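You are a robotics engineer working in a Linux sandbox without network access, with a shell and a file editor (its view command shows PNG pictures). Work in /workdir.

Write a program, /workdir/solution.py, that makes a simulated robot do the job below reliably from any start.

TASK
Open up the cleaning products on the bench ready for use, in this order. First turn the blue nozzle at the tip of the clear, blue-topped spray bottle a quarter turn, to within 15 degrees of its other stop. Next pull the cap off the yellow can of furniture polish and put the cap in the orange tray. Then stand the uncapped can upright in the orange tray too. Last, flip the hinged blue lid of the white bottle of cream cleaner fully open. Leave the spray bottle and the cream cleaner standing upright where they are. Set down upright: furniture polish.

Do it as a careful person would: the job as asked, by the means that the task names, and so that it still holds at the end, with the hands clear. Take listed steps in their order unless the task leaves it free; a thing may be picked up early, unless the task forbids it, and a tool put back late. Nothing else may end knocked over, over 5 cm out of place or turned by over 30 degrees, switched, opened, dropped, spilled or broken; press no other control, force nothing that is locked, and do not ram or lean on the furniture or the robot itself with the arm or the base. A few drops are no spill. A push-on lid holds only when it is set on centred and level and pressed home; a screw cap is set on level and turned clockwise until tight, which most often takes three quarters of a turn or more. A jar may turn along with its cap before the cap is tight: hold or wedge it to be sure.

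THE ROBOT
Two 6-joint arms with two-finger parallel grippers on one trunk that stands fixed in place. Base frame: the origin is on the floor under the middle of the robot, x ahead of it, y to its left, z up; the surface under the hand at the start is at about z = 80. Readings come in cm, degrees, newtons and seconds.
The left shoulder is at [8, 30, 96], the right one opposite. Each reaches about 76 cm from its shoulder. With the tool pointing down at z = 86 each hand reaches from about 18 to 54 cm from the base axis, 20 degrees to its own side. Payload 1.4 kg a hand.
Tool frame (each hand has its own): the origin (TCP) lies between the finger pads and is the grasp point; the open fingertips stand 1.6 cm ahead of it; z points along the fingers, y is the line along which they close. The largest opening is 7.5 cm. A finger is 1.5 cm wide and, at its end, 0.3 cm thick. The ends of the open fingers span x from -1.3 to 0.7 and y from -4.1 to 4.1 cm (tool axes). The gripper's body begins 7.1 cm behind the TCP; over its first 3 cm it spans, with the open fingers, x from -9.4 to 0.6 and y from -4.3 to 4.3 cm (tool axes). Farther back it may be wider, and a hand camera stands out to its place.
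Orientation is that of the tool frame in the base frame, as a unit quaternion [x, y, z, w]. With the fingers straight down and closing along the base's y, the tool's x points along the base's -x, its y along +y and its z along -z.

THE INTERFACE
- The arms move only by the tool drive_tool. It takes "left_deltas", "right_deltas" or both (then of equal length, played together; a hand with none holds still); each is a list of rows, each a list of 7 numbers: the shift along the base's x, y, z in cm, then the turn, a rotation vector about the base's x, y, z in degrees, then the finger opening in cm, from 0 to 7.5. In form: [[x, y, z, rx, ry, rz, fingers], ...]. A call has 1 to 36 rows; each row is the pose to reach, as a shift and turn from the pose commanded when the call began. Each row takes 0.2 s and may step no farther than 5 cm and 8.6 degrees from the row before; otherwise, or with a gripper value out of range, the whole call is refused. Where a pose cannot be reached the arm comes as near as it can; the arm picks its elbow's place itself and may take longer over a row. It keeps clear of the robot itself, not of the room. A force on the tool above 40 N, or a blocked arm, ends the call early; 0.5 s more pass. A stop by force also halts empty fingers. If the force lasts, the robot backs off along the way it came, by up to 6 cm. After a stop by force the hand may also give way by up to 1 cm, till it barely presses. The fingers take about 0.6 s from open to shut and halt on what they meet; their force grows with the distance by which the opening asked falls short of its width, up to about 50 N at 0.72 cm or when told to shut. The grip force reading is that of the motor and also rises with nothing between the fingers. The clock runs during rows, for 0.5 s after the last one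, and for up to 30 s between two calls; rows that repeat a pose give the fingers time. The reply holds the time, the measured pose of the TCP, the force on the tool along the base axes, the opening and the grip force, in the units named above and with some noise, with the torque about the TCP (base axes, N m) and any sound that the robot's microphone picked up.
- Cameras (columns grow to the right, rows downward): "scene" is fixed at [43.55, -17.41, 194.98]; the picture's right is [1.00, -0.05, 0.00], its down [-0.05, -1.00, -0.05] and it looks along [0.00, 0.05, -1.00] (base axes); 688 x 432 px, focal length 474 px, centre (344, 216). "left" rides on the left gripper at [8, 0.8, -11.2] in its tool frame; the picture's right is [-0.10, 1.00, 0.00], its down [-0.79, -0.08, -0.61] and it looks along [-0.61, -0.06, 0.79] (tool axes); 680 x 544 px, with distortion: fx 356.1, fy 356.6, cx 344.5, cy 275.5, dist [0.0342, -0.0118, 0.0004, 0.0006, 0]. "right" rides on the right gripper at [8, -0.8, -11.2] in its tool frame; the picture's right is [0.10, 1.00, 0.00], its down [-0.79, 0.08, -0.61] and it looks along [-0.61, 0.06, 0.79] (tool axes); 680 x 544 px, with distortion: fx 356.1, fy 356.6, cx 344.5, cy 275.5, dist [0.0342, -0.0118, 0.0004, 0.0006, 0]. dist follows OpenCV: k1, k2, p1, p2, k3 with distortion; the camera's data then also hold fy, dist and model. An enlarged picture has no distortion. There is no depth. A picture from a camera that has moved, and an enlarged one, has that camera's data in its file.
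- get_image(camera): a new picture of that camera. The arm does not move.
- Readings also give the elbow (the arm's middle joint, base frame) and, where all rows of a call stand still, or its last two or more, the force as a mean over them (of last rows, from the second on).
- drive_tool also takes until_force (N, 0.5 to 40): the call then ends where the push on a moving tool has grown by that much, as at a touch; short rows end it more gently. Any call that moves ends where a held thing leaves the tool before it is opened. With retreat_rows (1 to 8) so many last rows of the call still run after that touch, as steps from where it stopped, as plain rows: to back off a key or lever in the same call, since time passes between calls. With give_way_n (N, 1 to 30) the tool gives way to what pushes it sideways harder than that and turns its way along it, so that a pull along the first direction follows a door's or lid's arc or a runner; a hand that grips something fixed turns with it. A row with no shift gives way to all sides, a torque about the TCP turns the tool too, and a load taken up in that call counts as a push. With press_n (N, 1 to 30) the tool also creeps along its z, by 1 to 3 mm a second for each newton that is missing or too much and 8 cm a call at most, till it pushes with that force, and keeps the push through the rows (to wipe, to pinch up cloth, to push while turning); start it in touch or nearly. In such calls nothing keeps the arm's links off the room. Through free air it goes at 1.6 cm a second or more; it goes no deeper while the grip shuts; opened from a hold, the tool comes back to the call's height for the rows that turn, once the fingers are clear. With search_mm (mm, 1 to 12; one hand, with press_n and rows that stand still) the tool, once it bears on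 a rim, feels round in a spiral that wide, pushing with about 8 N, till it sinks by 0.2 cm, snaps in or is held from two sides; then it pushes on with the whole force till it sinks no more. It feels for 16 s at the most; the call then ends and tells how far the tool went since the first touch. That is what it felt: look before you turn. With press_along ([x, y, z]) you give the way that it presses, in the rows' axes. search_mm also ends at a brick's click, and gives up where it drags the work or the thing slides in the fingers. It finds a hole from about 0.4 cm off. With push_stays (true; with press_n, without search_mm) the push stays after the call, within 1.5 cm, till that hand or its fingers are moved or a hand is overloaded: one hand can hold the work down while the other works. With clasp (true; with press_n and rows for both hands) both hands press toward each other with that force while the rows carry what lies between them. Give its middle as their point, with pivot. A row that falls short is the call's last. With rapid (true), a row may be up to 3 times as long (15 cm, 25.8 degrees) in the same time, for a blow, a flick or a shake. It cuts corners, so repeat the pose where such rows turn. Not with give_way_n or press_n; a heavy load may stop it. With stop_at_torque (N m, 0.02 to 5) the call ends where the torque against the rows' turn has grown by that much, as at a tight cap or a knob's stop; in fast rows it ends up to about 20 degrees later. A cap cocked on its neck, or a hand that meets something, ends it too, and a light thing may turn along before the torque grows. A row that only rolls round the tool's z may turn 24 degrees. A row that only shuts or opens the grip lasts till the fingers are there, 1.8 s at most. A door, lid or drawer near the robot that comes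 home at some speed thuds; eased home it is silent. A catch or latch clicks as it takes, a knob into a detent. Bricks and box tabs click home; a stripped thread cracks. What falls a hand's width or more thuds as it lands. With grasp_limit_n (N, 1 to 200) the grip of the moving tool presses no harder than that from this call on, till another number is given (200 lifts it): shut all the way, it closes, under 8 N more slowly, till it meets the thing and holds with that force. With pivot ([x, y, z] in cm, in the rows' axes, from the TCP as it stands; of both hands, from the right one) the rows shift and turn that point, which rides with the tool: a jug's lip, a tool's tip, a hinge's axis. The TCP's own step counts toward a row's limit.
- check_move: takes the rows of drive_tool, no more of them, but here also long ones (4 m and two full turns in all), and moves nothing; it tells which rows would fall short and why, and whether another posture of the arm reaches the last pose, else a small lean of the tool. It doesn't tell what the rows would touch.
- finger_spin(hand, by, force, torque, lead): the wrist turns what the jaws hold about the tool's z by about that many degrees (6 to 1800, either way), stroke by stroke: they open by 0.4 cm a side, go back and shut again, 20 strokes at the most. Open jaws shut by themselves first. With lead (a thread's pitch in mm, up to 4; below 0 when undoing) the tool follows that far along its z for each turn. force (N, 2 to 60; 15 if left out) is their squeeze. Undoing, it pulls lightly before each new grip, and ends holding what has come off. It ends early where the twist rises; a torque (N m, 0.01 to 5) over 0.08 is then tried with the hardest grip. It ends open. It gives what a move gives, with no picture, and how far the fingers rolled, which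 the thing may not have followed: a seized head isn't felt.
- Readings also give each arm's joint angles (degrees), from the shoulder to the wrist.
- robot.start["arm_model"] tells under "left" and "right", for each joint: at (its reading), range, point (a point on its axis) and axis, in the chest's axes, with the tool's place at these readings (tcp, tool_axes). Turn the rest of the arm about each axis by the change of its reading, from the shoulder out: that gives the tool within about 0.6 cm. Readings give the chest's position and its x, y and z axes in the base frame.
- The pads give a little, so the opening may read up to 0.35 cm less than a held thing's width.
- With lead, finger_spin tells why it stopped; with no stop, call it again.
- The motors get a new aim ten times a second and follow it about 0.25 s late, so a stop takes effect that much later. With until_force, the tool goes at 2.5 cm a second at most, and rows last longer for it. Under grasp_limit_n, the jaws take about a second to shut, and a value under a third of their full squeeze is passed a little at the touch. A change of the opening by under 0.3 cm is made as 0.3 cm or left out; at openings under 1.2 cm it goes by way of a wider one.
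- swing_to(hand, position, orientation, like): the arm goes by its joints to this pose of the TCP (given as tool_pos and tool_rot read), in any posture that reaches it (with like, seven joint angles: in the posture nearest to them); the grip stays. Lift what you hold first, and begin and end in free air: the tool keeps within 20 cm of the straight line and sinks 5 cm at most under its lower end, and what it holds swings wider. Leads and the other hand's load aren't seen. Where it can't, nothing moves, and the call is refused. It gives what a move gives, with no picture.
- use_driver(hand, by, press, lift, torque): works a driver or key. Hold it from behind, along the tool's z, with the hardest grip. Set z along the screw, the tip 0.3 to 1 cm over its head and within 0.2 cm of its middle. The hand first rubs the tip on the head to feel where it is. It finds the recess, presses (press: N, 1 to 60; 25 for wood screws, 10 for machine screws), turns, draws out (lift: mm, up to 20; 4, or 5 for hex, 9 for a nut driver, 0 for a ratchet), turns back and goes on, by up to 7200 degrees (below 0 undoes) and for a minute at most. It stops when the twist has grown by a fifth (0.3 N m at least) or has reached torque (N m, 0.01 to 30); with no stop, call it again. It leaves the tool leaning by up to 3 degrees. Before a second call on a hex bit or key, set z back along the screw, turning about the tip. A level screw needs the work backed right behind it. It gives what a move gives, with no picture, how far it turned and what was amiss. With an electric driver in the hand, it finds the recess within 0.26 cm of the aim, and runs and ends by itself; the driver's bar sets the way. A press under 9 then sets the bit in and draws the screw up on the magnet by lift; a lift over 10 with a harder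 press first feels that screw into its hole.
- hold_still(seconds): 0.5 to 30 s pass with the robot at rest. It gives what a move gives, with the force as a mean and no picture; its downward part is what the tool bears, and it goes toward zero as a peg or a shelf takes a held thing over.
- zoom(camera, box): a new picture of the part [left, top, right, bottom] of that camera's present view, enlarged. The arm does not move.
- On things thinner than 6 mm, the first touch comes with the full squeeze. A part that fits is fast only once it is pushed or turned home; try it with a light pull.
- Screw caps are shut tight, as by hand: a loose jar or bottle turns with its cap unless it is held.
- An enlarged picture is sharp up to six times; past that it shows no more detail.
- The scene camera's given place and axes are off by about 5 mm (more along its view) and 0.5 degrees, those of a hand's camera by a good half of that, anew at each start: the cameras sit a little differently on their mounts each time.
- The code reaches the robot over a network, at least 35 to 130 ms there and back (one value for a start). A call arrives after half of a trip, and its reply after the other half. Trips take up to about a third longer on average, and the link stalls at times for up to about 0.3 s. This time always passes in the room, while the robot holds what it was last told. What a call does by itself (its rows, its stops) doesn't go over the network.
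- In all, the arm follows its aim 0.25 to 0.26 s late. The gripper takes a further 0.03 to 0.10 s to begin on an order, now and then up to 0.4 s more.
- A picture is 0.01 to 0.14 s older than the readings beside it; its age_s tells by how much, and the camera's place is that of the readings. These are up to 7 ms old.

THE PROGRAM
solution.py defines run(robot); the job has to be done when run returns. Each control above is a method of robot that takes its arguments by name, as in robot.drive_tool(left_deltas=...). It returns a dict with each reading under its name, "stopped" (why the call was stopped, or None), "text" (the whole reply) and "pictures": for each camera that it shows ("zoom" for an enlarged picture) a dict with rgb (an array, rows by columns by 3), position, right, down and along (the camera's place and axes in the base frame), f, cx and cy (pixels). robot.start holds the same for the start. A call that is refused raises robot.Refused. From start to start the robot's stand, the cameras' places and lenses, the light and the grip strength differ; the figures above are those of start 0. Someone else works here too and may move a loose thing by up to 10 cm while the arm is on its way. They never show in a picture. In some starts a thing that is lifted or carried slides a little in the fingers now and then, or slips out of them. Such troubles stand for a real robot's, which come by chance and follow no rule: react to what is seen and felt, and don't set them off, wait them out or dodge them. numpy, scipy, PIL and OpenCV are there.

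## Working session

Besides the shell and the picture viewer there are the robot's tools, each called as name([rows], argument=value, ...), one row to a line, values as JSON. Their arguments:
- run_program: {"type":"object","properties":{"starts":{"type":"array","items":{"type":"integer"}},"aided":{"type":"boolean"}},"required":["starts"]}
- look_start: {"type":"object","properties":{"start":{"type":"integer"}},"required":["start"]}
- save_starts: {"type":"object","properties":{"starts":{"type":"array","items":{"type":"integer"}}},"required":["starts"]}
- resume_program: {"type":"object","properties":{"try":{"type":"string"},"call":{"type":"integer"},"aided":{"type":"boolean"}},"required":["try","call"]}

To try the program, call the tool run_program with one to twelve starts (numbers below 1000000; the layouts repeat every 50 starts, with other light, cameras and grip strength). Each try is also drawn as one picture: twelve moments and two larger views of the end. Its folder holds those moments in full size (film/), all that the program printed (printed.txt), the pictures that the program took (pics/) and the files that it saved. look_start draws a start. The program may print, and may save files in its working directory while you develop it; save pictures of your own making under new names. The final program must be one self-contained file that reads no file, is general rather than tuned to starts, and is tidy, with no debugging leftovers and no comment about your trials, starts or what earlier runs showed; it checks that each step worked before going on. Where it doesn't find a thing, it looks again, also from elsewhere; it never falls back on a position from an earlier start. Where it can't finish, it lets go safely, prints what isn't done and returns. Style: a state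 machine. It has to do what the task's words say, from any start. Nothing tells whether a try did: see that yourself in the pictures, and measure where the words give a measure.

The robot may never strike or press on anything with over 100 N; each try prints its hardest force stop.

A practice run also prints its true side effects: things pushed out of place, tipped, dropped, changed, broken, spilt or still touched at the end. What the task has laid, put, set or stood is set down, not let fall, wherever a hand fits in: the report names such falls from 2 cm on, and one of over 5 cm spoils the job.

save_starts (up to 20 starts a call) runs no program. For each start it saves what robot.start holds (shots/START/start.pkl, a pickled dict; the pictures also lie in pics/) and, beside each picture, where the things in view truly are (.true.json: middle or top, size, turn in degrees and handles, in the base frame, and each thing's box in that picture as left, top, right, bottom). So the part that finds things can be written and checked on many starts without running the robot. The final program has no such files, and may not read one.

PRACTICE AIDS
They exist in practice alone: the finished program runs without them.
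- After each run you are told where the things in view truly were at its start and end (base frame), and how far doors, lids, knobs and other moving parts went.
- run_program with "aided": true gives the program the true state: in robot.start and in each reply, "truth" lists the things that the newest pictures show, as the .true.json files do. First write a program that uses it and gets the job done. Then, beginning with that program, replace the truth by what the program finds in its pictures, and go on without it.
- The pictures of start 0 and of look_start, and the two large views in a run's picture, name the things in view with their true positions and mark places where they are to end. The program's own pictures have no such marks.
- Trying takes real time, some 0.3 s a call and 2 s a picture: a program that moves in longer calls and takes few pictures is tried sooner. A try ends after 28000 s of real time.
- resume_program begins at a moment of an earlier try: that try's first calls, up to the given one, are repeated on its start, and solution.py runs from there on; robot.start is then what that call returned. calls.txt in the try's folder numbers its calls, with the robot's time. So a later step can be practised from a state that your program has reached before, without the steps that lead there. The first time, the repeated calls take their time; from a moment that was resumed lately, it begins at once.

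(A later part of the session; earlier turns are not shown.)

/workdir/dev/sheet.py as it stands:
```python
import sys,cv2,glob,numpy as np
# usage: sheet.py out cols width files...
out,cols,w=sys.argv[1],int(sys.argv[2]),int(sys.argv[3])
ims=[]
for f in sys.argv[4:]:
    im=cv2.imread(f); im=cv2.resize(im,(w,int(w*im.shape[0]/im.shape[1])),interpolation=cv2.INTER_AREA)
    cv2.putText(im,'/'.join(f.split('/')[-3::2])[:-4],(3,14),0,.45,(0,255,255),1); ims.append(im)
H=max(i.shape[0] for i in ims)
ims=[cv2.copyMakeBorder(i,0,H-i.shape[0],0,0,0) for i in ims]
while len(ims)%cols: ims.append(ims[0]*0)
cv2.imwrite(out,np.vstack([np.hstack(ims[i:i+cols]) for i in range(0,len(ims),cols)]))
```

```bash
cd /workdir; cat src/x1.py src/x2.py src/x0.py; for r in 016 017 018; do echo == $r; grep -v "^     cal\|settle [123] " runs/${r}_start0/out.txt | cut -c1-170 | tail -32; done
```

```text
def nozzle_pose(spray, pitch, skew, back=0.5):
    axes = turn([0, 0, spray.state[5] - 90]) @ turn([0, pitch, 0]) @ tool(skew, 0, -90)
    return spray.place + 0.45 * spray.axes[:, 0] - back * axes[:, 2], axes

def run(robot):
    rig = Rig(robot); b = Bench(rig); L, R = rig.arms; DEV['rig'] = rig
    for arm, s in ((L, 1), (R, -1)):
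        arm.line(np.array([28, 33 * s, 102.]), tool(0, 65), 3)
        b.park(arm); print('align', arm.align_camera(), arm.mount.round(2))
    for t in b.things:
        st = b.spot(t); print('spot', t.name, None if st is None else st.round(2)); t.put(st)
    tr()
    sp = b.spray
    Rl = tool(-65, 25); b.travel(L, L.solve(sp.place + [-10, 30, 1] - Rl @ [8, 0, -11.2], Rl)[0])
    b.sight(L, sp); b.sight(L, sp, 1, 10)
    for skew in (0, 10, 20):
        ob = b.obstacles(R, [sp])
        print(skew, [(p, int(R.solve(*nozzle_pose(sp, p, skew))[1]), round(b.clearance(R.spheres(R.solve(*nozzle_pose(sp, p, skew))[0], 2.6), ob), 1)) for p in range(-20, 55, 10)])
    skew = 15
    b.travel(R, R.solve(*nozzle_pose(sp, 0, skew, 11))[0]); R.grip(2.6); b.sight(R, sp)
    for k in range(2):
        hi, lo = 33, -8
        R.line(*nozzle_pose(sp, hi, skew, 8)); b.sight(R, sp, 2)
        R.settle(*nozzle_pose(sp, hi, skew, 3.5)); b.sight(R, sp, 1.5)
        R.settle(*nozzle_pose(sp, hi, skew), step=1); watch(L, sp)
        print('w', R.grip(0, grasp_limit_n=25)); watch(L, sp)
        for a, c in ((hi, 20), (20, 6), (6, lo)):
            R.follow([nozzle_pose(sp, p, skew) for p in np.linspace(a, c, 6)[1:]]); print('err', (R.pose()[0] - nozzle_pose(sp, c, skew)[0]).round(2), R.reading('gripper_width')); watch(L, sp)
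        R.grip(2.6); watch(L, sp)
        R.line(*nozzle_pose(sp, lo, skew, 7), step=1); sp.put(sp.state + np.eye(7)[6] * 40, 2)
        b.sight(L, sp, 1, 20); tr()
    save()
def run(robot):
    rig, b, L, R = begin(robot); can = b.can; DEV['show'] = 'can cap'
    Rh, Rp = tool(45, 8), tool(-50, 40)
    hold = lambda back: (can.place - UP * 8.7 - back * Rh[:, 2], Rh)
    pull = lambda back: (can.place + UP * .3 - back * Rp[:, 2], Rp)
    sp = b.spray; Rl = tool(-65, 25); b.travel(L, L.solve(sp.place + [-10, 30, 1] - Rl @ [8, 0, -11.2], Rl)[0]); b.sight(L, sp)
    Rr = tool(15, 0, -90); b.travel(R, R.solve(sp.place - Rr[:, 2] * 11, Rr)[0]); b.sight(R, sp)
    Rr = turn([0, 30, 0]) @ Rr; R.line(sp.place - Rr[:, 2] * 8, Rr); b.sight(R, sp, True)
    b.travel(L, L.solve(*pull(12))[0]); b.sight(L, can)
    b.travel(R, R.solve(pull(0)[0] - UP * 5 - Rh[:, 2] * 12, Rh)[0]); b.sight(R, can)
    R.line(*hold(10)); b.sight(R, can, True)
    R.settle(*hold(5)); b.sight(R, can, True)
    R.settle(*hold(0)); print('w', R.grip(0, grasp_limit_n=200)); tr()
    b.sight(L, can); L.settle(*pull(5)); b.sight(L, can, True)
    L.settle(*pull(0)); print('w', L.grip(0, grasp_limit_n=30)); tr()
    l0, r0 = L.command.copy(), R.command.copy(); fl, fr = L.flex(UP), R.flex(-UP); pl, pr = L.pose()[0], R.pose()[0]; ql, qr = L.joints(), R.joints()
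    print(fl.round(2), fr.round(2))
    for F in np.arange(2, 31, 2.):
        rig.drive({L: [l0 + fl * (F - 1), l0 + fl * F], R: [r0 + fr * (F + 1), r0 + fr * (F + 2)]})
        print(F, 'L', (L.pose()[0] - pl).round(2), (L.joints() - ql).round(1), L.reading('contact_force'), L.reading('gripper_width'), 'R', (R.pose()[0] - pr).round(2), (R.joints() - qr).round(1), R.reading('contact_force'))
        rig.picture('right'); tr(False)
        if L.pose()[0][2] - pl[2] > 3: break
    rig.picture('left'); tr()
def begin(robot):
    rig = Rig(robot); b = Bench(rig); L, R = rig.arms; DEV['rig'] = rig
    for arm, s in ((L, 1), (R, -1)):
        arm.line(np.array([28, 33 * s, 102.]), tool(0, 65), 3)
        b.park(arm); print('align', arm.align_camera(), arm.mount.round(2))
    for t in b.things:
        st = b.spot(t)
        if st is None:
            print('NOT SPOTTED', t.name); st = np.r_[DEV['truth'][{'spray bottle': 'blue nozzle', 'can': 'lid', 'cream cleaner': 'cream cleaner flip lid'}[t.name]]['centre'], 0, 0, 90 * (t is b.spray), 0]
        t.put(st)
    return rig, b, L, R
== 016
0 [(-20, 7, np.float64(-3.7)), (-10, 21, np.float64(-1.3)), (0, 28, np.float64(1.5)), (10, 34, np.float64(2.9)), (20, 41, np.float64(4.2)), (30, 46, np.float64(4.5)), (40
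10 [(-20, 7, np.float64(-0.8)), (-10, 22, np.float64(0.4)), (0, 28, np.float64(1.9)), (10, 33, np.float64(3.1)), (20, 38, np.float64(4.7)), (30, 43, np.float64(6.1)), (40
20 [(-20, 7, np.float64(2.3)), (-10, 23, np.float64(2.6)), (0, 28, np.float64(3.0)), (10, 32, np.float64(4.1)), (20, 37, np.float64(5.7)), (30, 41, np.float64(7.5)), (40,
  fit7 SPRAY right q 0.89 [ 61.29  -9.47 104.97   0.78   2.77  90.99  -0.45] d [ 0.96  0.23 -1.46  0.82  2.67  1.55  0.  ]
  fit8 SPRAY right q 0.97 [ 60.56  -9.86 106.33   0.34   0.78  90.6   -0.45] d [-0.18 -0.33 -0.1   0.29  0.04 -0.1  -0.  ]
  fit9 SPRAY right q 0.95 [ 60.45  -9.68 106.58  -0.02   0.11  90.34  -0.45] d [-0.03  0.05  0.18  0.03 -0.18  0.07 -0.  ]
   T noz=[60.0, -9.6, 106.4]/0.0 trig=[60.0, -9.5, 102.8]/-0.0 spr=[60.0, -15.0, 90.7]/0 can=[47.0, 1.0, 89.7]/0 cap=[47.0, 1.0, 99.0]/0 flip=[57.0, -39.0, 101.0]/-0.0 cr
w 1.46
   T noz=[60.2, -9.6, 106.5]/-0.0 trig=[60.2, -9.5, 102.9]/-0.0 spr=[60.0, -14.9, 90.7]/0 can=[47.0, 1.0, 89.7]/0 cap=[47.0, 1.0, 99.0]/0 flip=[57.0, -39.0, 101.0]/-0.0 c
err [-0.13  0.24  0.15] 1.46
   T noz=[60.1, -9.6, 106.5]/12.4 trig=[60.1, -9.5, 102.9]/-0.0 spr=[60.0, -14.9, 90.7]/0 can=[47.0, 1.0, 89.7]/0 cap=[47.0, 1.0, 99.0]/0 flip=[57.0, -39.0, 101.0]/-0.0 c
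err [-0.08 -0.04  0.13] 1.46
   T noz=[60.1, -9.9, 106.5]/26.0 trig=[60.1, -9.8, 103.0]/-0.0 spr=[60.0, -15.0, 90.7]/1 can=[47.0, 1.0, 89.7]/0 cap=[47.0, 1.0, 99.0]/0 flip=[57.0, -39.0, 101.0]/-0.0 c
err [0.02 0.07 0.13] 1.46
   T noz=[60.1, -9.7, 106.5]/39.9 trig=[60.1, -9.6, 102.9]/-0.0 spr=[60.0, -15.0, 90.7]/1 can=[47.0, 1.0, 89.7]/0 cap=[47.0, 1.0, 99.0]/0 flip=[57.0, -39.0, 101.0]/-0.0 c
   T noz=[60.0, -9.5, 106.4]/39.9 trig=[60.0, -9.4, 102.8]/-0.0 spr=[60.0, -14.9, 90.7]/0 can=[47.0, 1.0, 89.7]/0 cap=[47.0, 1.0, 99.0]/0 flip=[57.0, -39.0, 101.0]/-0.0 c
  fit10 SPRAY left q 0.93 [ 59.93  -9.41 106.45   0.03   0.07  92.19  40.5 ] d [-0.69  0.22  0.05  0.03  0.07  1.89  0.94]
   T noz=[59.6, -9.4, 106.4]/39.9 trig=[59.6, -9.3, 102.8]/-0.0 spr=[59.8, -14.8, 90.7]/0 can=[47.0, 1.0, 89.7]/0 cap=[47.0, 1.0, 99.0]/0 flip=[57.0, -39.0, 101.0]/-0.0 c
  fit11 SPRAY right q 0.99 [ 60.23  -9.42 106.33   0.     0.23  92.97  40.5 ] d [ 0.25  0.01 -0.1  -0.01  0.19  0.8   0.  ]
  fit12 SPRAY right q 0.93 [ 60.3   -9.47 106.5    0.17   0.01  93.    40.5 ] d [ 0.01  0.02  0.13  0.18 -0.16  0.13  0.  ]
   T noz=[59.6, -9.4, 106.4]/39.9 trig=[59.6, -9.3, 102.8]/-0.0 spr=[59.8, -14.8, 90.7]/0 can=[47.0, 1.0, 89.7]/0 cap=[47.0, 1.0, 99.0]/0 flip=[57.0, -39.0, 101.0]/-0.0 c
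w 1.39
   T noz=[59.6, -9.4, 106.4]/40.1 trig=[59.6, -9.3, 102.8]/-0.0 spr=[59.8, -14.7, 90.7]/0 can=[47.0, 1.0, 89.7]/0 cap=[47.0, 1.0, 99.0]/0 flip=[57.0, -39.0, 101.0]/-0.0 c
err [-0.03  0.23 -0.04] 1.37
   T noz=[59.5, -9.4, 106.4]/52.3 trig=[59.5, -9.3, 102.8]/-0.0 spr=[59.8, -14.7, 90.7]/0 can=[47.0, 1.0, 89.7]/0 cap=[47.0, 1.0, 99.0]/0 flip=[57.0, -39.0, 101.0]/-0.0 c
err [-0.1   0.14  0.03] 1.37
   T noz=[59.4, -9.5, 106.5]/66.5 trig=[59.4, -9.4, 102.9]/-0.0 spr=[59.7, -14.8, 90.7]/0 can=[47.0, 1.0, 89.7]/0 cap=[47.0, 1.0, 99.0]/0 flip=[57.0, -39.0, 101.0]/-0.0 c
err [-0.12 -0.14  0.2 ] 1.37
   T noz=[59.3, -9.5, 106.5]/80.6 trig=[59.3, -9.4, 102.9]/-0.0 spr=[59.7, -14.8, 90.7]/1 can=[47.0, 1.0, 89.7]/0 cap=[47.0, 1.0, 99.0]/0 flip=[57.0, -39.0, 101.0]/-0.0 c
   T noz=[59.6, -9.3, 106.4]/80.8 trig=[59.6, -9.3, 102.8]/-0.0 spr=[59.8, -14.7, 90.7]/0 can=[47.0, 1.0, 89.7]/0 cap=[47.0, 1.0, 99.0]/0 flip=[57.0, -39.0, 101.0]/-0.0 c
  fit13 SPRAY left q 0.94 [ 59.82  -9.29 106.43   0.05   0.03  93.05  78.17] d [-0.57  0.14  0.03  0.05  0.03  0.08 -2.33]
   T noz=[59.4, -9.3, 106.4]/80.8 trig=[59.4, -9.2, 102.8]/-0.0 spr=[59.8, -14.7, 90.7]/0 can=[47.0, 1.0, 89.7]/0 cap=[47.0, 1.0, 99.0]/0 flip=[57.0, -39.0, 101.0]/-0.0 c
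== 017
align True [ 0.   -0.03 -0.4 ]
align True [ 0.07 -0.29 -0.35]
  fit0 SPRAY scene q 0.20 [ 54.18 -34.62 106.4   -0.     0.   116.98  -0.  ] d [ 0.05  0.22 -0.   -0.    0.   -3.02 -0.  ]
  fit1 SPRAY scene q 0.97 [ 59.79  -9.52 106.4   -0.02   0.    89.94  -0.  ] d [ -0.02  -1.1    0.    -0.02   0.   -10.06  -0.  ]
  fit2 CAPPED_CAN scene q 0.73 [46.64  1.22 98.95  0.01 -0.01  0.    0.  ] d [ 0.04 -0.23 -0.05  0.01 -0.01  0.    0.  ]
  fit3 FLIP_TOP scene q 0.61 [ 56.78 -39.21 101.     0.     0.    -0.     0.  ] d [ 0.04  0.1  -0.    0.    0.   -0.    0.  ]
  fit4 TRAY scene q 1.00 [52.6  20.13 85.68  0.07 -0.03 -0.17  0.  ] d [ 0.02 -0.04  0.38  0.07 -0.03 -0.17  0.  ]
  fit5 CAPPED_CAN left q 0.63 [47.63  0.56 98.56 -1.11  0.95  0.    0.  ] d [ 0.99 -0.65 -0.44 -1.11  0.95  0.    0.  ]
  fit6 CAPPED_CAN right q 0.67 [47.93  1.7  98.19  1.81  3.17  1.79  0.  ] d [ 0.76  0.78 -0.79  2.04  3.15  2.32  0.  ]
  fit7 CAPPED_CAN right q 0.56 [47.55  1.57 99.33  0.56  0.1   2.55  0.  ] d [ 0.14 -0.17  0.29  0.21 -0.   -0.    0.  ]
  fit8 CAPPED_CAN right q 0.53 [47.75  1.57 99.22  0.33 -0.07  2.32  0.  ] d [-0.06 -0.25  0.07  0.1  -0.1  -0.    0.  ]
  settle 4 [ 0.05 -0.02  0.02]
w 5.53
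   T can=[47.0, 1.0, 89.8]/0 cap=[47.0, 1.0, 99.0]/0
  fit9 CAPPED_CAN left q 0.48 [47.09  1.08 99.11 -0.    0.63  1.87  0.  ] d [-0.84 -0.75  0.02 -0.35  0.74  0.    0.  ]
Traceback (most recent call last):
  File "solution.py", line 778, in run
    try: _run(robot)
         ~~~~^^^^^^^
  File "solution.py", line 711, in run
    b.sight(L, can); L.settle(*pull(5)); b.sight(L, can, 1.5)
    ~~~~~~~^^^^^^^^
  File "solution.py", line 643, in sight
    raise Trouble(f'the {thing.name} is not where it was')
<run_path>.Trouble: the can is not where it was

== 018
align True [ 0.   -0.02 -0.42]
align True [ 0.1  -0.28 -0.36]
  fit0 SPRAY scene q 0.21 [ 54.12 -34.34 106.4   -0.     0.   118.91  -0.  ] d [-0.01  0.5   0.   -0.    0.   -1.09 -0.  ]
  fit1 SPRAY scene q 0.97 [ 59.79  -9.52 106.4   -0.02   0.    89.94  -0.  ] d [ -0.02  -1.1    0.    -0.02   0.   -10.06  -0.  ]
  fit2 CAPPED_CAN scene q 0.71 [46.65  1.21 98.96  0.   -0.01 -0.    0.  ] d [ 0.05 -0.23 -0.04  0.   -0.01 -0.    0.  ]
  fit3 FLIP_TOP scene q 0.97 [ 56.72 -39.18 100.99  -0.     0.    -0.    -0.  ] d [-0.02  0.12 -0.01 -0.    0.   -0.   -0.  ]
  fit4 TRAY scene q 1.00 [52.6  20.13 85.68  0.07 -0.03 -0.17  0.  ] d [ 0.02 -0.05  0.38  0.07 -0.03 -0.17  0.  ]
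  fit5 CAPPED_CAN left q 0.78 [47.45  0.77 97.8  -2.76 -0.38  2.07  0.  ] d [ 0.81 -0.44 -1.2  -2.76 -0.38  2.07  0.  ]
  fit6 CAPPED_CAN right q 0.66 [47.65  1.55 97.92  3.4   1.65  4.18  0.  ] d [ 0.73  0.44 -0.95  5.4   2.94  2.32  0.  ]
  fit7 CAPPED_CAN right q 0.59 [47.71  1.66 99.51  2.81 -1.21  4.84  0.  ] d [ 0.36 -0.03  0.42  0.58  0.08  0.    0.  ]
  fit8 CAPPED_CAN right q 0.40 [ 49.88   4.34 102.89   4.52  -2.96   4.58   0.  ] d [ 1.94  2.39  3.68  2.46 -1.73  0.    0.  ]
Traceback (most recent call last):
  File "solution.py", line 784, in run
    try: _run(robot)
         ~~~~^^^^^^^
  File "solution.py", line 715, in run
    R.settle(*hold(5)); b.sight(R, can, 1.5)
                        ~~~~~~~^^^^^^^^^^^^^
  File "solution.py", line 649, in sight
    raise Trouble(f'the {thing.name} is not where it was')
<run_path>.Trouble: the can is not where it was
```

```bash
cd /workdir; grep -l "flip" dev/e*.py; cat dev/e4.py dev/e5.py | head -120; for r in 010 011 012; do echo == $r; cut -c1-200 runs/${r}_start0/printed.txt | tail -40; done
```

```text
dev/e1.py
dev/e3.py
dev/e4.py
dev/e5.py
def run(robot):
    g = Rig(robot); park(g)
    lid = g.T('cream cleaner flip lid'); h = 'right'
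    F = rotv([0, 0, 180])
    R = tool(0, 0, -90)
    g.jgo(h, lid + [-14, 0, 2], tool(0, 10, 0))
    g.go(h, lid + [-10, 0, 0], R, grip=4); g.show(h)
    X, S = locate(g, h, 'flip', lid, F)
    g.go(h, X + [-6, 0, 1.0], R); g.show(h)
    X, S = locate(g, h, 'flip', X, F)
    p = X + [-2.05 - 1.6, 0, -.35 - .5 + 2]
    g.go(h, p - [1, 0, 0], R); fine(g, h, p - [1, 0, 0], R)
    X, S = locate(g, h, 'flip', X, F) or (X, S)
    p = X + [-2.05 - 1.6, 0, -.35 - .5 + 2]
    g.go(h, g.cmd[h][0] + p - g.pose(h)[0], v=.3); fine(g, h, p, R); g.show(h)
    for i in range(12):
        g.go(h, g.cmd[h][0] + [0, 0, .25], v=.1, hold=2); g.show(h)
        g.pic(h, [230, 150, 450, 326]); t = tr(g); print('    ', t['cream cleaner flip lid'], t['cream cleaner'])
    g.go(h, g.cmd[h][0] + [-4, 0, 0], v=.3)
    g.save()
def run(robot):
    h = 'right'
    robot.start = robot.hold_still(seconds=.5)
    g = Rig(robot); g.grip[h] = 4
    x = g.pose(h)[0][0] + .1
    for i in range(12):
        g.go(h, g.cmd[h][0] + [.6 * (x - g.pose(h)[0][0]), 0, .5], rotv([0,-.7,0]) @ g.cmd[h][1], v=.15, hold=2); g.show(h)
        g.pic(h, [230, 150, 450, 326]); t = tr(g); print('    ', t['cream cleaner flip lid'], t['cream cleaner'])
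    g.save()
== 010
== 011
== 012
```

```bash
cd /workdir; for r in 009 010 011 012; do echo == $r; ls runs/${r}_start0 | tr '\n' ' '; cut -c1-180 runs/${r}_start0/out.txt | tail -34; done
```

```text
== 009
calls.txt film film.png log.pkl out.txt pics printed.txt solution.py calib left [-0.01 -0.04 -0.39] [-0.  -0.3  0.   0.3]
calib right [ 0.09 -0.27 -0.35] [ 0.  -0.4 -0.   0.4]
 right p [ 47.1  -39.04 101.18] lag [ 0.1  -0.04  0.18] [ 0.1  0.1 -0.3] F [-1.2, -0.7, 2.9] M [0.04, 0.08, 0.04] w 4.0 0.1 q [-10.5   3.7 156.9 -70.5  79.9 -89.9] []
  locate  flip [ 57.92 -38.93  99.48] d [ 0.92  0.07 -1.52] rot [-2.3 -2.5  2.4] err 0.008
 right p [ 51.69 -38.82 100.53] lag [-0.23  0.11  0.05] [ 0.2  0.1 -0.1] F [-5.9, 0.4, 2.0] M [0.03, -0.07, 0.0] w 4.0 0.0 q [ -8.6  13.5 147.  -70.4  81.5 -89.9] []
  locate  flip [ 58.   -39.13  99.61] d [ 0.08 -0.19  0.13] rot [-2.2 -2.6 -0.8] err 0.008
  fine 2 [ 0.   -0.04 -0.02]
  locate  flip [ 58.13 -39.29  99.69] d [ 0.13 -0.16  0.08] rot [-3.2 -1.5  8.5] err 0.032
  fine 4 [0.07 0.03 0.07]
 right p [ 54.55 -39.26 100.91] lag [ 0.02 -0.02  0.63] [-0.3 -1.  -0.1] F [-0.9, 0.2, 0.7] M [-0.04, 0.03, 0.02] w 4.0 0.1 q [ -8.7  17.6 140.  -67.9  81.2 -90. ] []
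 right p [ 54.54 -39.27 100.87] lag [ 0.01 -0.03  0.34] [-0.3 -0.8 -0.1] F [-0.1, -0.2, -0.7] M [-0.02, -0.11, 0.04] w 4.0 0.0 q [ -8.7  17.6 140.  -67.8  81.2 -90. ] []
     ([57.1, -39.0, 101.0], -0.0, None) ([57.1, -39.0, 90.3], 0, -90.0)
 right p [ 54.51 -39.25 100.73] lag [-0.02 -0.01 -0.05] [-0.2 -0.2 -0.1] F [0.6, 0.7, -2.3] M [-0.02, -0.09, 0.02] w 4.0 0.1 q [ -8.7  17.5 140.  -67.1  81.2 -90. ] []
     ([57.1, -39.0, 101.0], -0.0, None) ([57.1, -39.0, 90.3], 0, -90.0)
 right p [ 54.47 -39.28 100.74] lag [-0.06 -0.04 -0.29] [-0.2  0.1 -0.2] F [0.2, 0.3, -2.7] M [-0.05, -0.12, 0.01] w 4.0 0.0 q [ -8.7  17.1 140.  -66.3  81.2 -90. ] []
     ([57.0, -39.0, 101.0], -0.0, None) ([57.0, -39.0, 90.3], 0, -90.0)
 right p [ 54.44 -39.25 100.72] lag [-0.09 -0.01 -0.56] [-0.1  0.5 -0.2] F [-0.7, -0.4, -2.6] M [-0.03, -0.09, -0.03] w 4.0 0.1 q [ -8.7  16.5 140.  -65.3  81.3 -90. ] []
     ([57.0, -39.0, 101.0], -0.0, None) ([57.0, -39.0, 90.3], 0, -90.0)
 right p [ 54.4  -39.28 100.86] lag [-0.13 -0.04 -0.67] [-0.2  0.6 -0.2] F [-0.7, -0.4, -1.9] M [-0.03, -0.05, 0.0] w 4.0 0.0 q [ -8.7  16.  139.9 -64.6  81.3 -90. ] []
     ([57.0, -39.0, 101.0], -0.0, None) ([57.0, -39.0, 90.3], 0, -90.0)
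 right p [ 54.38 -39.25 101.15] lag [-0.15 -0.01 -0.63] [-0.1  0.5 -0.2] F [0.8, -0.3, -3.1] M [-0.03, -0.07, 0.0] w 4.0 0.0 q [ -8.7  15.4 139.9 -64.   81.3 -90. ] []
     ([57.0, -39.0, 101.0], -0.0, None) ([57.0, -39.0, 90.3], 0, -90.0)
 right p [ 54.44 -39.25 101.36] lag [-0.09 -0.01 -0.67] [-0.2  0.6 -0.2] F [0.9, -0.4, -2.6] M [-0.03, -0.04, -0.01] w 4.0 0.1 q [ -8.7  15.1 139.6 -63.3  81.3 -90. ] []
     ([57.0, -39.0, 101.0], -0.0, None) ([57.0, -39.0, 90.3], 0, -90.0)
 right p [ 54.38 -39.26 101.5 ] lag [-0.15 -0.02 -0.78] [-0.1  0.7 -0.2] F [-0.3, -0.4, -1.2] M [-0.01, -0.05, -0.02] w 4.0 0.3 q [ -8.7  14.6 139.5 -62.7  81.2 -90. ] []
     ([57.0, -39.0, 101.0], 0.0, None) ([57.0, -39.0, 90.3], 0, -90.0)
 right p [ 54.32 -39.3  101.54] lag [-0.21 -0.06 -0.99] [-0.   1.3 -0.2] F [0.5, 0.9, -4.1] M [-0.07, -0.09, 0.0] w 4.01 0.7 q [ -8.8  14.  139.5 -61.7  81.3 -90. ] []
     ([57.0, -39.0, 101.0], 0.1, None) ([57.0, -39.0, 90.3], 0, -90.0)
 right p [ 54.38 -39.22 101.56] lag [-0.15  0.02 -1.22] [-0.   1.7 -0.2] F [-0.7, 0.0, -3.2] M [-0.06, -0.12, 0.02] w 4.01 0.4 q [ -8.7  13.6 139.2 -60.5  81.3 -89.9] []
     ([57.0, -39.0, 101.0], 0.1, None) ([57.0, -39.0, 90.3], 0, -90.0)
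 right p [ 54.37 -39.22 101.59] lag [-0.16  0.02 -1.44] [ 0.2  2.2 -0.2] F [-0.6, 0.2, -3.4] M [-0.03, -0.12, 0.0] w 4.01 0.8 q [ -8.7  13.1 139.1 -59.3  81.3 -89.9] []
     ([57.0, -39.0, 101.0], 0.1, None) ([57.0, -39.0, 90.3], 0, -90.0)
 right p [ 54.33 -39.3  101.61] lag [-0.2  -0.06 -1.67] [ 0.2  2.3 -0.2] F [1.5, -0.4, -4.6] M [-0.09, -0.11, 0.02] w 4.01 0.6 q [ -8.8  12.9 139.1 -58.9  81.2 -89.9] []
     ([57.0, -39.0, 101.0], 0.2, None) ([57.0, -39.0, 90.3], 0, -90.0)
== 010
calls.txt film film.png log.pkl out.txt pics printed.txt solution.py  right p [ 54.24 -39.32 101.64] lag [-0.09 -0.03 -0.38] [ 0.1  0.7 -0.1] F [0.2, 0.6, -4.3] M [-0.09, -0.12, 0.0] w 4.01 0.5 q [ -8.8  12.1 138.9 -57.3  81.2 -89.8] []
     ([57.0, -39.0, 101.0], 0.2, None) ([57.0, -39.0, 90.3], 0, -90.0)
 right p [ 54.28 -39.29 101.68] lag [-0.05  0.   -0.74] [ 0.3  1.4 -0.1] F [-0.6, -0.8, -4.7] M [-0.04, -0.08, 0.01] w 4.01 1.1 q [ -8.8  11.6 138.5 -55.7  81.2 -89.7] []
     ([57.0, -39.0, 101.0], 0.2, None) ([57.0, -39.0, 90.3], 0, -90.0)
 right p [ 54.38 -39.3  102.81] lag [ 0.05 -0.01 -0.01] [ 0.2  0.3 -0.1] F [0.7, -0.7, -3.3] M [0.05, 0.11, 0.0] w 4.0 0.0 q [ -8.8  10.5 137.8 -54.9  81.3 -89.7] []
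     ([57.0, -39.0, 101.0], -0.0, None) ([57.0, -39.0, 90.3], 0, -90.0)
 right p [ 54.49 -39.29 103.81] lag [0.16 0.   0.59] [-0.  -0.8 -0. ] F [-0.6, 0.1, -2.3] M [-0.01, 0.03, -0.01] w 4.0 0.0 q [ -8.7   9.8 137.2 -54.9  81.3 -89.7] []
     ([57.0, -39.0, 101.0], -0.0, None) ([57.0, -39.0, 90.3], 0, -90.0)
 right p [ 54.45 -39.3  104.61] lag [ 0.12 -0.01  0.99] [-0.1 -1.6 -0. ] F [0.1, 0.2, -2.4] M [-0.01, -0.09, 0.02] w 4.0 0.0 q [ -8.7   8.9 136.9 -54.4  81.3 -89.7] []
     ([57.0, -39.0, 101.0], -0.0, None) ([57.0, -39.0, 90.3], 0, -90.0)
 right p [ 54.5  -39.24 104.87] lag [0.17 0.05 0.85] [-0.1 -1.6 -0. ] F [0.1, -0.7, -2.5] M [-0.01, -0.09, -0.01] w 4.0 0.0 q [ -8.7   8.5 136.6 -53.8  81.3 -89.7] []
     ([57.0, -39.0, 101.0], -0.0, None) ([57.0, -39.0, 90.3], 0, -90.0)
 right p [ 54.47 -39.31 105.26] lag [ 0.14 -0.02  0.84] [-0.1 -1.6 -0. ] F [-0.7, 0.3, -2.3] M [0.02, -0.05, -0.01] w 4.0 0.1 q [ -8.8   7.7 136.2 -52.5  81.3 -89.7] []
     ([57.0, -39.0, 101.0], -0.0, None) ([57.0, -39.0, 90.3], 0, -90.0)
 right p [ 54.42 -39.33 105.69] lag [ 0.09 -0.04  0.87] [-0.1 -1.7 -0.1] F [-0.2, 0.5, -2.8] M [0.01, -0.09, -0.02] w 4.0 0.0 q [ -8.8   7.  135.9 -51.5  81.3 -89.7] []
     ([57.0, -39.0, 101.0], -0.0, None) ([57.0, -39.0, 90.3], 0, -90.0)
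 right p [ 54.52 -39.28 106.14] lag [0.19 0.01 0.92] [-0.1 -1.7  0.1] F [-0.4, 0.2, -2.3] M [0.01, -0.07, 0.02] w 4.0 0.0 q [ -8.7   6.5 135.2 -50.3  81.3 -89.7] []
     ([57.0, -39.0, 101.0], -0.0, None) ([57.0, -39.0, 90.3], 0, -90.0)
 right p [ 54.45 -39.34 106.48] lag [ 0.12 -0.05  0.86] [-0.1 -1.6 -0. ] F [-0.1, -0.1, -2.6] M [0.02, -0.07, -0.02] w 4.0 0.0 q [ -8.8   5.7 134.9 -49.2  81.3 -89.7] []
     ([57.0, -39.0, 101.0], -0.0, None) ([57.0, -39.0, 90.3], 0, -90.0)
 right p [ 54.54 -39.34 107.01] lag [ 0.21 -0.05  0.99] [-0.  -1.7 -0. ] F [1.0, -0.4, -2.5] M [0.0, -0.06, 0.02] w 4.0 0.1 q [ -8.8   5.2 134.2 -48.1  81.3 -89.7] []
     ([57.0, -39.0, 101.0], -0.0, None) ([57.0, -39.0, 90.3], 0, -90.0)
 right p [ 54.59 -39.31 107.22] lag [ 0.26 -0.02  0.8 ] [-0.1 -1.6 -0. ] F [0.1, -0.1, -3.6] M [0.0, -0.07, 0.02] w 4.0 0.1 q [ -8.7   4.9 133.8 -47.3  81.3 -89.7] []
     ([57.0, -39.0, 101.0], -0.0, None) ([57.0, -39.0, 90.3], 0, -90.0)
== 011
calls.txt film film.png log.pkl out.txt pics printed.txt solution.py  right p [ 54.87 -39.23 101.22] lag [-0.02  0.04 -0.46] [ 0.1  0.6 -0. ] F [-1.2, -0.7, -3.4] M [-0.01, -0.04, 0.06] w 4.0 0.3 q [ -8.6  15.5 138.4 -62.   81.3 -90. ] []
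     ([57.4, -39.0, 101.1], -0.0, None) ([57.2, -39.0, 90.3], 1, -90.0)
 right p [ 54.76 -39.27 101.53] lag [-0.07  0.   -0.55] [0.2 1.  0.1] F [-1.5, -0.4, -3.9] M [-0.04, -0.09, 0.0] w 4.01 0.0 q [ -8.6  14.4 138.3 -60.4  81.3 -90. ] []
     ([57.3, -39.0, 101.1], 0.1, None) ([57.1, -39.0, 90.3], 1, -90.0)
 right p [ 54.79 -39.22 101.58] lag [-0.04  0.05 -0.9 ] [ 0.3  1.7 -0. ] F [-1.1, -0.3, -4.0] M [-0.07, -0.09, 0.05] w 4.01 0.4 q [ -8.6  13.8 138.  -58.7  81.3 -89.9] []
     ([57.3, -39.0, 101.1], 0.1, None) ([57.2, -39.0, 90.3], 1, -90.0)
 right p [ 54.7  -39.21 101.59] lag [-0.11  0.06 -1.29] [0.5 2.5 0.1] F [0.0, -0.5, -4.6] M [-0.05, -0.07, 0.06] w 4.01 0.9 q [ -8.6  13.  137.9 -57.1  81.3 -89.9] []
     ([57.1, -39.0, 101.1], 0.2, None) ([57.1, -39.0, 90.3], 0, -90.0)
 right p [ 54.72 -39.22 101.61] lag [-0.13  0.05 -1.67] [ 0.6  2.9 -0. ] F [-0.4, -0.4, -4.5] M [-0.07, -0.09, 0.01] w 4.01 0.6 q [ -8.6  12.6 137.7 -56.   81.4 -89.8] []
     ([57.2, -39.0, 101.1], 0.2, None) ([57.1, -39.0, 90.3], 1, -90.0)
 right p [ 54.67 -39.3  101.65] lag [-0.2  -0.03 -2.03] [ 0.8  3.6 -0.1] F [-0.4, 0.5, -4.1] M [-0.1, -0.07, 0.02] w 4.01 0.9 q [ -8.7  11.9 137.4 -54.4  81.3 -89.8] []
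     ([57.1, -39.0, 101.1], 0.2, None) ([57.1, -39.0, 90.3], 0, -90.0)
 right p [ 54.7  -39.27 101.69] lag [-0.22  0.   -2.39] [ 0.9  4.1 -0.1] F [-0.3, -0.3, -5.1] M [-0.06, -0.07, 0.03] w 4.01 1.0 q [ -8.7  11.5 137.1 -53.   81.3 -89.7] []
     ([57.1, -39.0, 101.1], 0.3, None) ([57.1, -39.0, 90.3], 0, -90.0)
 right p [ 54.7  -39.28 101.72] lag [-0.26 -0.01 -2.76] [ 1.1  4.9 -0.1] F [0.1, -0.1, -5.4] M [-0.07, -0.08, 0.03] w 4.01 1.3 q [ -8.7  10.9 136.7 -51.4  81.3 -89.6] []
     ([57.1, -39.0, 101.1], 0.3, None) ([57.1, -39.0, 90.3], 0, -90.0)
 right p [ 54.79 -39.24 101.76] lag [-0.21  0.03 -3.12] [ 1.3  5.4 -0.1] F [-0.1, -0.9, -5.0] M [-0.05, -0.11, 0.03] w 4.03 2.4 q [ -8.6  10.7 136.2 -50.2  81.4 -89.5] []
     ([57.2, -39.0, 101.1], 0.4, None) ([57.1, -39.0, 90.3], 1, -90.0)
 right p [ 54.77 -39.24 101.79] lag [-0.21  0.03 -3.49] [ 1.4  6.  -0.1] F [-0.3, 0.4, -6.2] M [-0.12, -0.08, 0.03] w 4.03 1.8 q [ -8.6  10.2 135.9 -48.6  81.4 -89.5] []
     ([57.2, -39.0, 101.1], 0.4, None) ([57.1, -39.0, 90.3], 0, -90.0)
 right p [ 54.73 -39.21 101.81] lag [-0.24  0.06 -3.87] [ 1.7  6.6 -0.1] F [-0.5, -0.4, -6.8] M [-0.05, -0.12, 0.03] w 4.03 1.7 q [ -8.6   9.7 135.7 -47.5  81.4 -89.4] []
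     ([57.1, -39.0, 101.1], 0.4, None) ([57.1, -39.0, 90.3], 0, -90.0)
 right p [ 54.72 -39.3  101.86] lag [-0.27 -0.03 -4.22] [ 1.8  7.2 -0.1] F [1.0, -0.2, -6.7] M [-0.07, -0.09, -0.01] w 4.03 1.7 q [ -8.7   9.3 135.3 -46.   81.3 -89.3] []
     ([57.1, -39.0, 101.1], 0.5, None) ([57.1, -39.0, 90.3], 0, -90.0)
 right p [ 54.64 -39.29 101.87] lag [-0.37 -0.02 -4.61] [ 1.9  7.9 -0.2] F [-0.6, -0.2, -5.7] M [-0.1, -0.04, 0.0] w 4.03 1.5 q [ -8.7   8.7 135.  -44.4  81.4 -89.3] []
     ([57.0, -39.0, 101.1], 0.5, None) ([57.0, -39.0, 90.3], 0, -90.0)
 right p [ 54.69 -39.28 101.92] lag [-0.4  -0.01 -4.96] [ 2.1  8.7 -0.2] F [-0.7, 0.5, -7.4] M [-0.07, -0.09, 0.0] w 4.03 2.0 q [ -8.6   8.3 134.4 -42.6  81.4 -89.2] []
     ([57.0, -39.0, 101.1], 0.6, None) ([57.0, -39.0, 90.3], 0, -90.0)
 right p [ 54.67 -39.27 101.95] lag [-0.46  0.   -5.33] [ 2.3  9.3 -0.1] F [-0.8, -0.4, -7.1] M [-0.09, -0.09, -0.01] w 4.05 2.2 q [ -8.6   7.8 134.1 -41.1  81.4 -89.1] []
     ([56.9, -39.0, 101.1], 0.6, None) ([57.0, -39.0, 90.3], 0, -91.0)
 right p [ 54.78 -39.27 101.99] lag [-0.4   0.   -5.69] [ 2.5  9.8 -0.2] F [0.0, -0.2, -8.6] M [-0.09, -0.11, -0.04] w 4.05 2.4 q [ -8.6   7.7 133.5 -40.   81.4 -89. ] []
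     ([57.0, -39.0, 101.1], 0.7, None) ([57.0, -39.0, 90.3], 0, -91.0)
 right p [ 54.8  -39.25 102.02] lag [-0.37  0.02 -6.06] [ 2.6 10.3 -0.2] F [0.4, -0.2, -8.0] M [-0.07, -0.09, -0.05] w 4.05 2.5 q [ -8.6   7.4 133.  -38.6  81.4 -89. ] []
     ([57.0, -39.0, 101.1], 0.7, None) ([57.0, -39.0, 90.3], 0, -91.0)
== 012
calls.txt film film.png log.pkl out.txt pics printed.txt solution.py  right p [ 54.77 -39.19 102.08] lag [-0.09  0.05 -0.46] [0.1 1.1 0.3] F [0.2, 0.4, -8.3] M [-0.11, -0.06, 0.0] w 4.07 2.6 q [ -8.7   7.1 132.7 -37.5  81.1 -88.9] []
     ([57.0, -38.9, 101.1], 0.8, None) ([56.9, -38.9, 90.3], 1, -92.0)
 right p [ 54.81 -39.17 102.23] lag [-0.13  0.07 -0.81] [0.5 1.7 0.3] F [-0.6, 0.3, -8.1] M [0.02, 0.05, 0.02] w 4.05 2.3 q [ -8.6   7.  132.4 -37.2  81.1 -88.5] []
     ([57.1, -38.9, 101.1], 0.8, None) ([56.8, -38.9, 90.3], 2, -92.0)
 right p [ 55.38 -39.27 108.98] lag [ 0.39 -0.03  5.44] [-1.9 -8.8  0.1] F [-1.2, 0.5, -0.8] M [0.08, 0.15, 0.05] w 4.0 0.0 q [ -8.6   4.4 130.2 -43.8  81.1 -89.2] []
     ([59.2, -39.0, 102.6], 95.1, None) ([56.5, -38.9, 90.3], 1, -92.0)
 right p [ 55.32 -39.27 109.84] lag [ 0.62 -0.03  5.8 ] [ -2.2 -10.    0.3] F [1.5, -0.5, -1.4] M [0.04, 0.06, -0.02] w 4.0 0.0 q [ -8.6   4.2 130.2 -45.4  81.1 -89.2] []
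     ([58.9, -39.0, 102.7], 95.1, None) ([56.4, -38.9, 90.3], 0, -92.0)
 right p [ 55.04 -39.21 110.74] lag [0.59 0.03 6.2 ] [ -2.3 -10.2   0.2] F [2.6, -0.4, -0.5] M [0.01, 0.01, 0.02] w 4.0 0.0 q [ -8.6   3.1 130.2 -45.3  81.1 -89.2] []
     ([58.9, -39.0, 102.7], 95.1, None) ([56.4, -38.9, 90.3], 0, -92.0)
 right p [ 54.91 -39.29 111.16] lag [ 0.54 -0.05  6.12] [ -2.5 -10.    0.1] F [0.1, 0.0, -1.6] M [-0.02, 0.04, 0.02] w 4.0 0.1 q [ -8.7   2.6 130.2 -45.3  81.1 -89.2] []
     ([58.9, -39.0, 102.7], 95.1, None) ([56.4, -38.9, 90.3], 0, -92.0)
 right p [ 54.86 -39.25 111.44] lag [ 0.5  -0.01  5.9 ] [-2.4 -9.8  0.1] F [0.8, 0.2, -1.5] M [0.0, 0.04, 0.0] w 4.0 0.1 q [ -8.7   2.5 130.2 -45.7  81.1 -89.2] []
     ([58.9, -39.0, 102.7], 95.1, None) ([56.4, -38.9, 90.3], 0, -92.0)
 right p [ 54.89 -39.21 111.75] lag [0.5  0.03 5.71] [-2.6 -9.5  0.2] F [0.0, -0.6, -2.1] M [-0.04, 0.03, 0.0] w 4.0 0.0 q [ -8.6   2.4 129.9 -45.8  81.1 -89.2] []
     ([58.9, -39.0, 102.7], 95.1, None) ([56.4, -38.9, 90.3], 0, -92.0)
 right p [ 54.92 -39.32 112.24] lag [ 0.53 -0.08  5.7 ] [-2.7 -9.5  0. ] F [0.6, -0.1, -0.6] M [0.0, 0.01, -0.02] w 4.0 0.1 q [ -8.7   2.3 129.5 -46.   81.1 -89.1] []
     ([58.9, -39.0, 102.7], 95.1, None) ([56.4, -38.9, 90.3], 0, -92.0)
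 right p [ 54.95 -39.26 112.73] lag [ 0.57 -0.02  5.69] [-2.8 -9.7  0.1] F [0.4, 0.1, -2.4] M [-0.02, 0.03, 0.0] w 4.0 0.1 q [ -8.7   2.2 129.2 -46.5  81.1 -89.1] []
     ([58.9, -39.0, 102.7], 95.1, None) ([56.4, -38.9, 90.3], 0, -92.0)
 right p [ 54.94 -39.22 113.13] lag [0.59 0.02 5.59] [-2.4 -9.4  0. ] F [1.4, 0.3, -1.5] M [0.03, 0.03, -0.01] w 4.0 0.0 q [ -8.6   2.1 128.9 -46.5  81.1 -88.7] []
     ([58.9, -39.0, 102.7], 95.1, None) ([56.4, -38.9, 90.3], 0, -92.0)
 right p [ 54.92 -39.23 113.78] lag [0.59 0.01 5.74] [-2.6 -9.6  0. ] F [0.1, 0.0, -1.3] M [0.01, 0.05, -0.01] w 4.0 0.1 q [ -8.6   1.8 128.4 -46.6  81.1 -88.7] []
     ([58.9, -39.0, 102.7], 95.1, None) ([56.4, -38.9, 90.3], 0, -92.0)
```

```bash
cd /workdir; python3 dev/sheet.py pics/s.png 3 560 runs/020_start0/fit03.jpg runs/020_start0/pics/$(ls runs/020_start0/pics | grep zoom.*png | sed -n 6p) runs/020_start0/fit04.jpg runs/012_start0/pics/$(ls runs/012_start0/pics | grep png | sed -n 2p) runs/012_start0/pics/$(ls runs/012_start0/pics | grep png | sed -n 3p) runs/012_start0/pics/$(ls runs/012_start0/pics | grep png | sed -n 4p)
```

```text
(no output)
```

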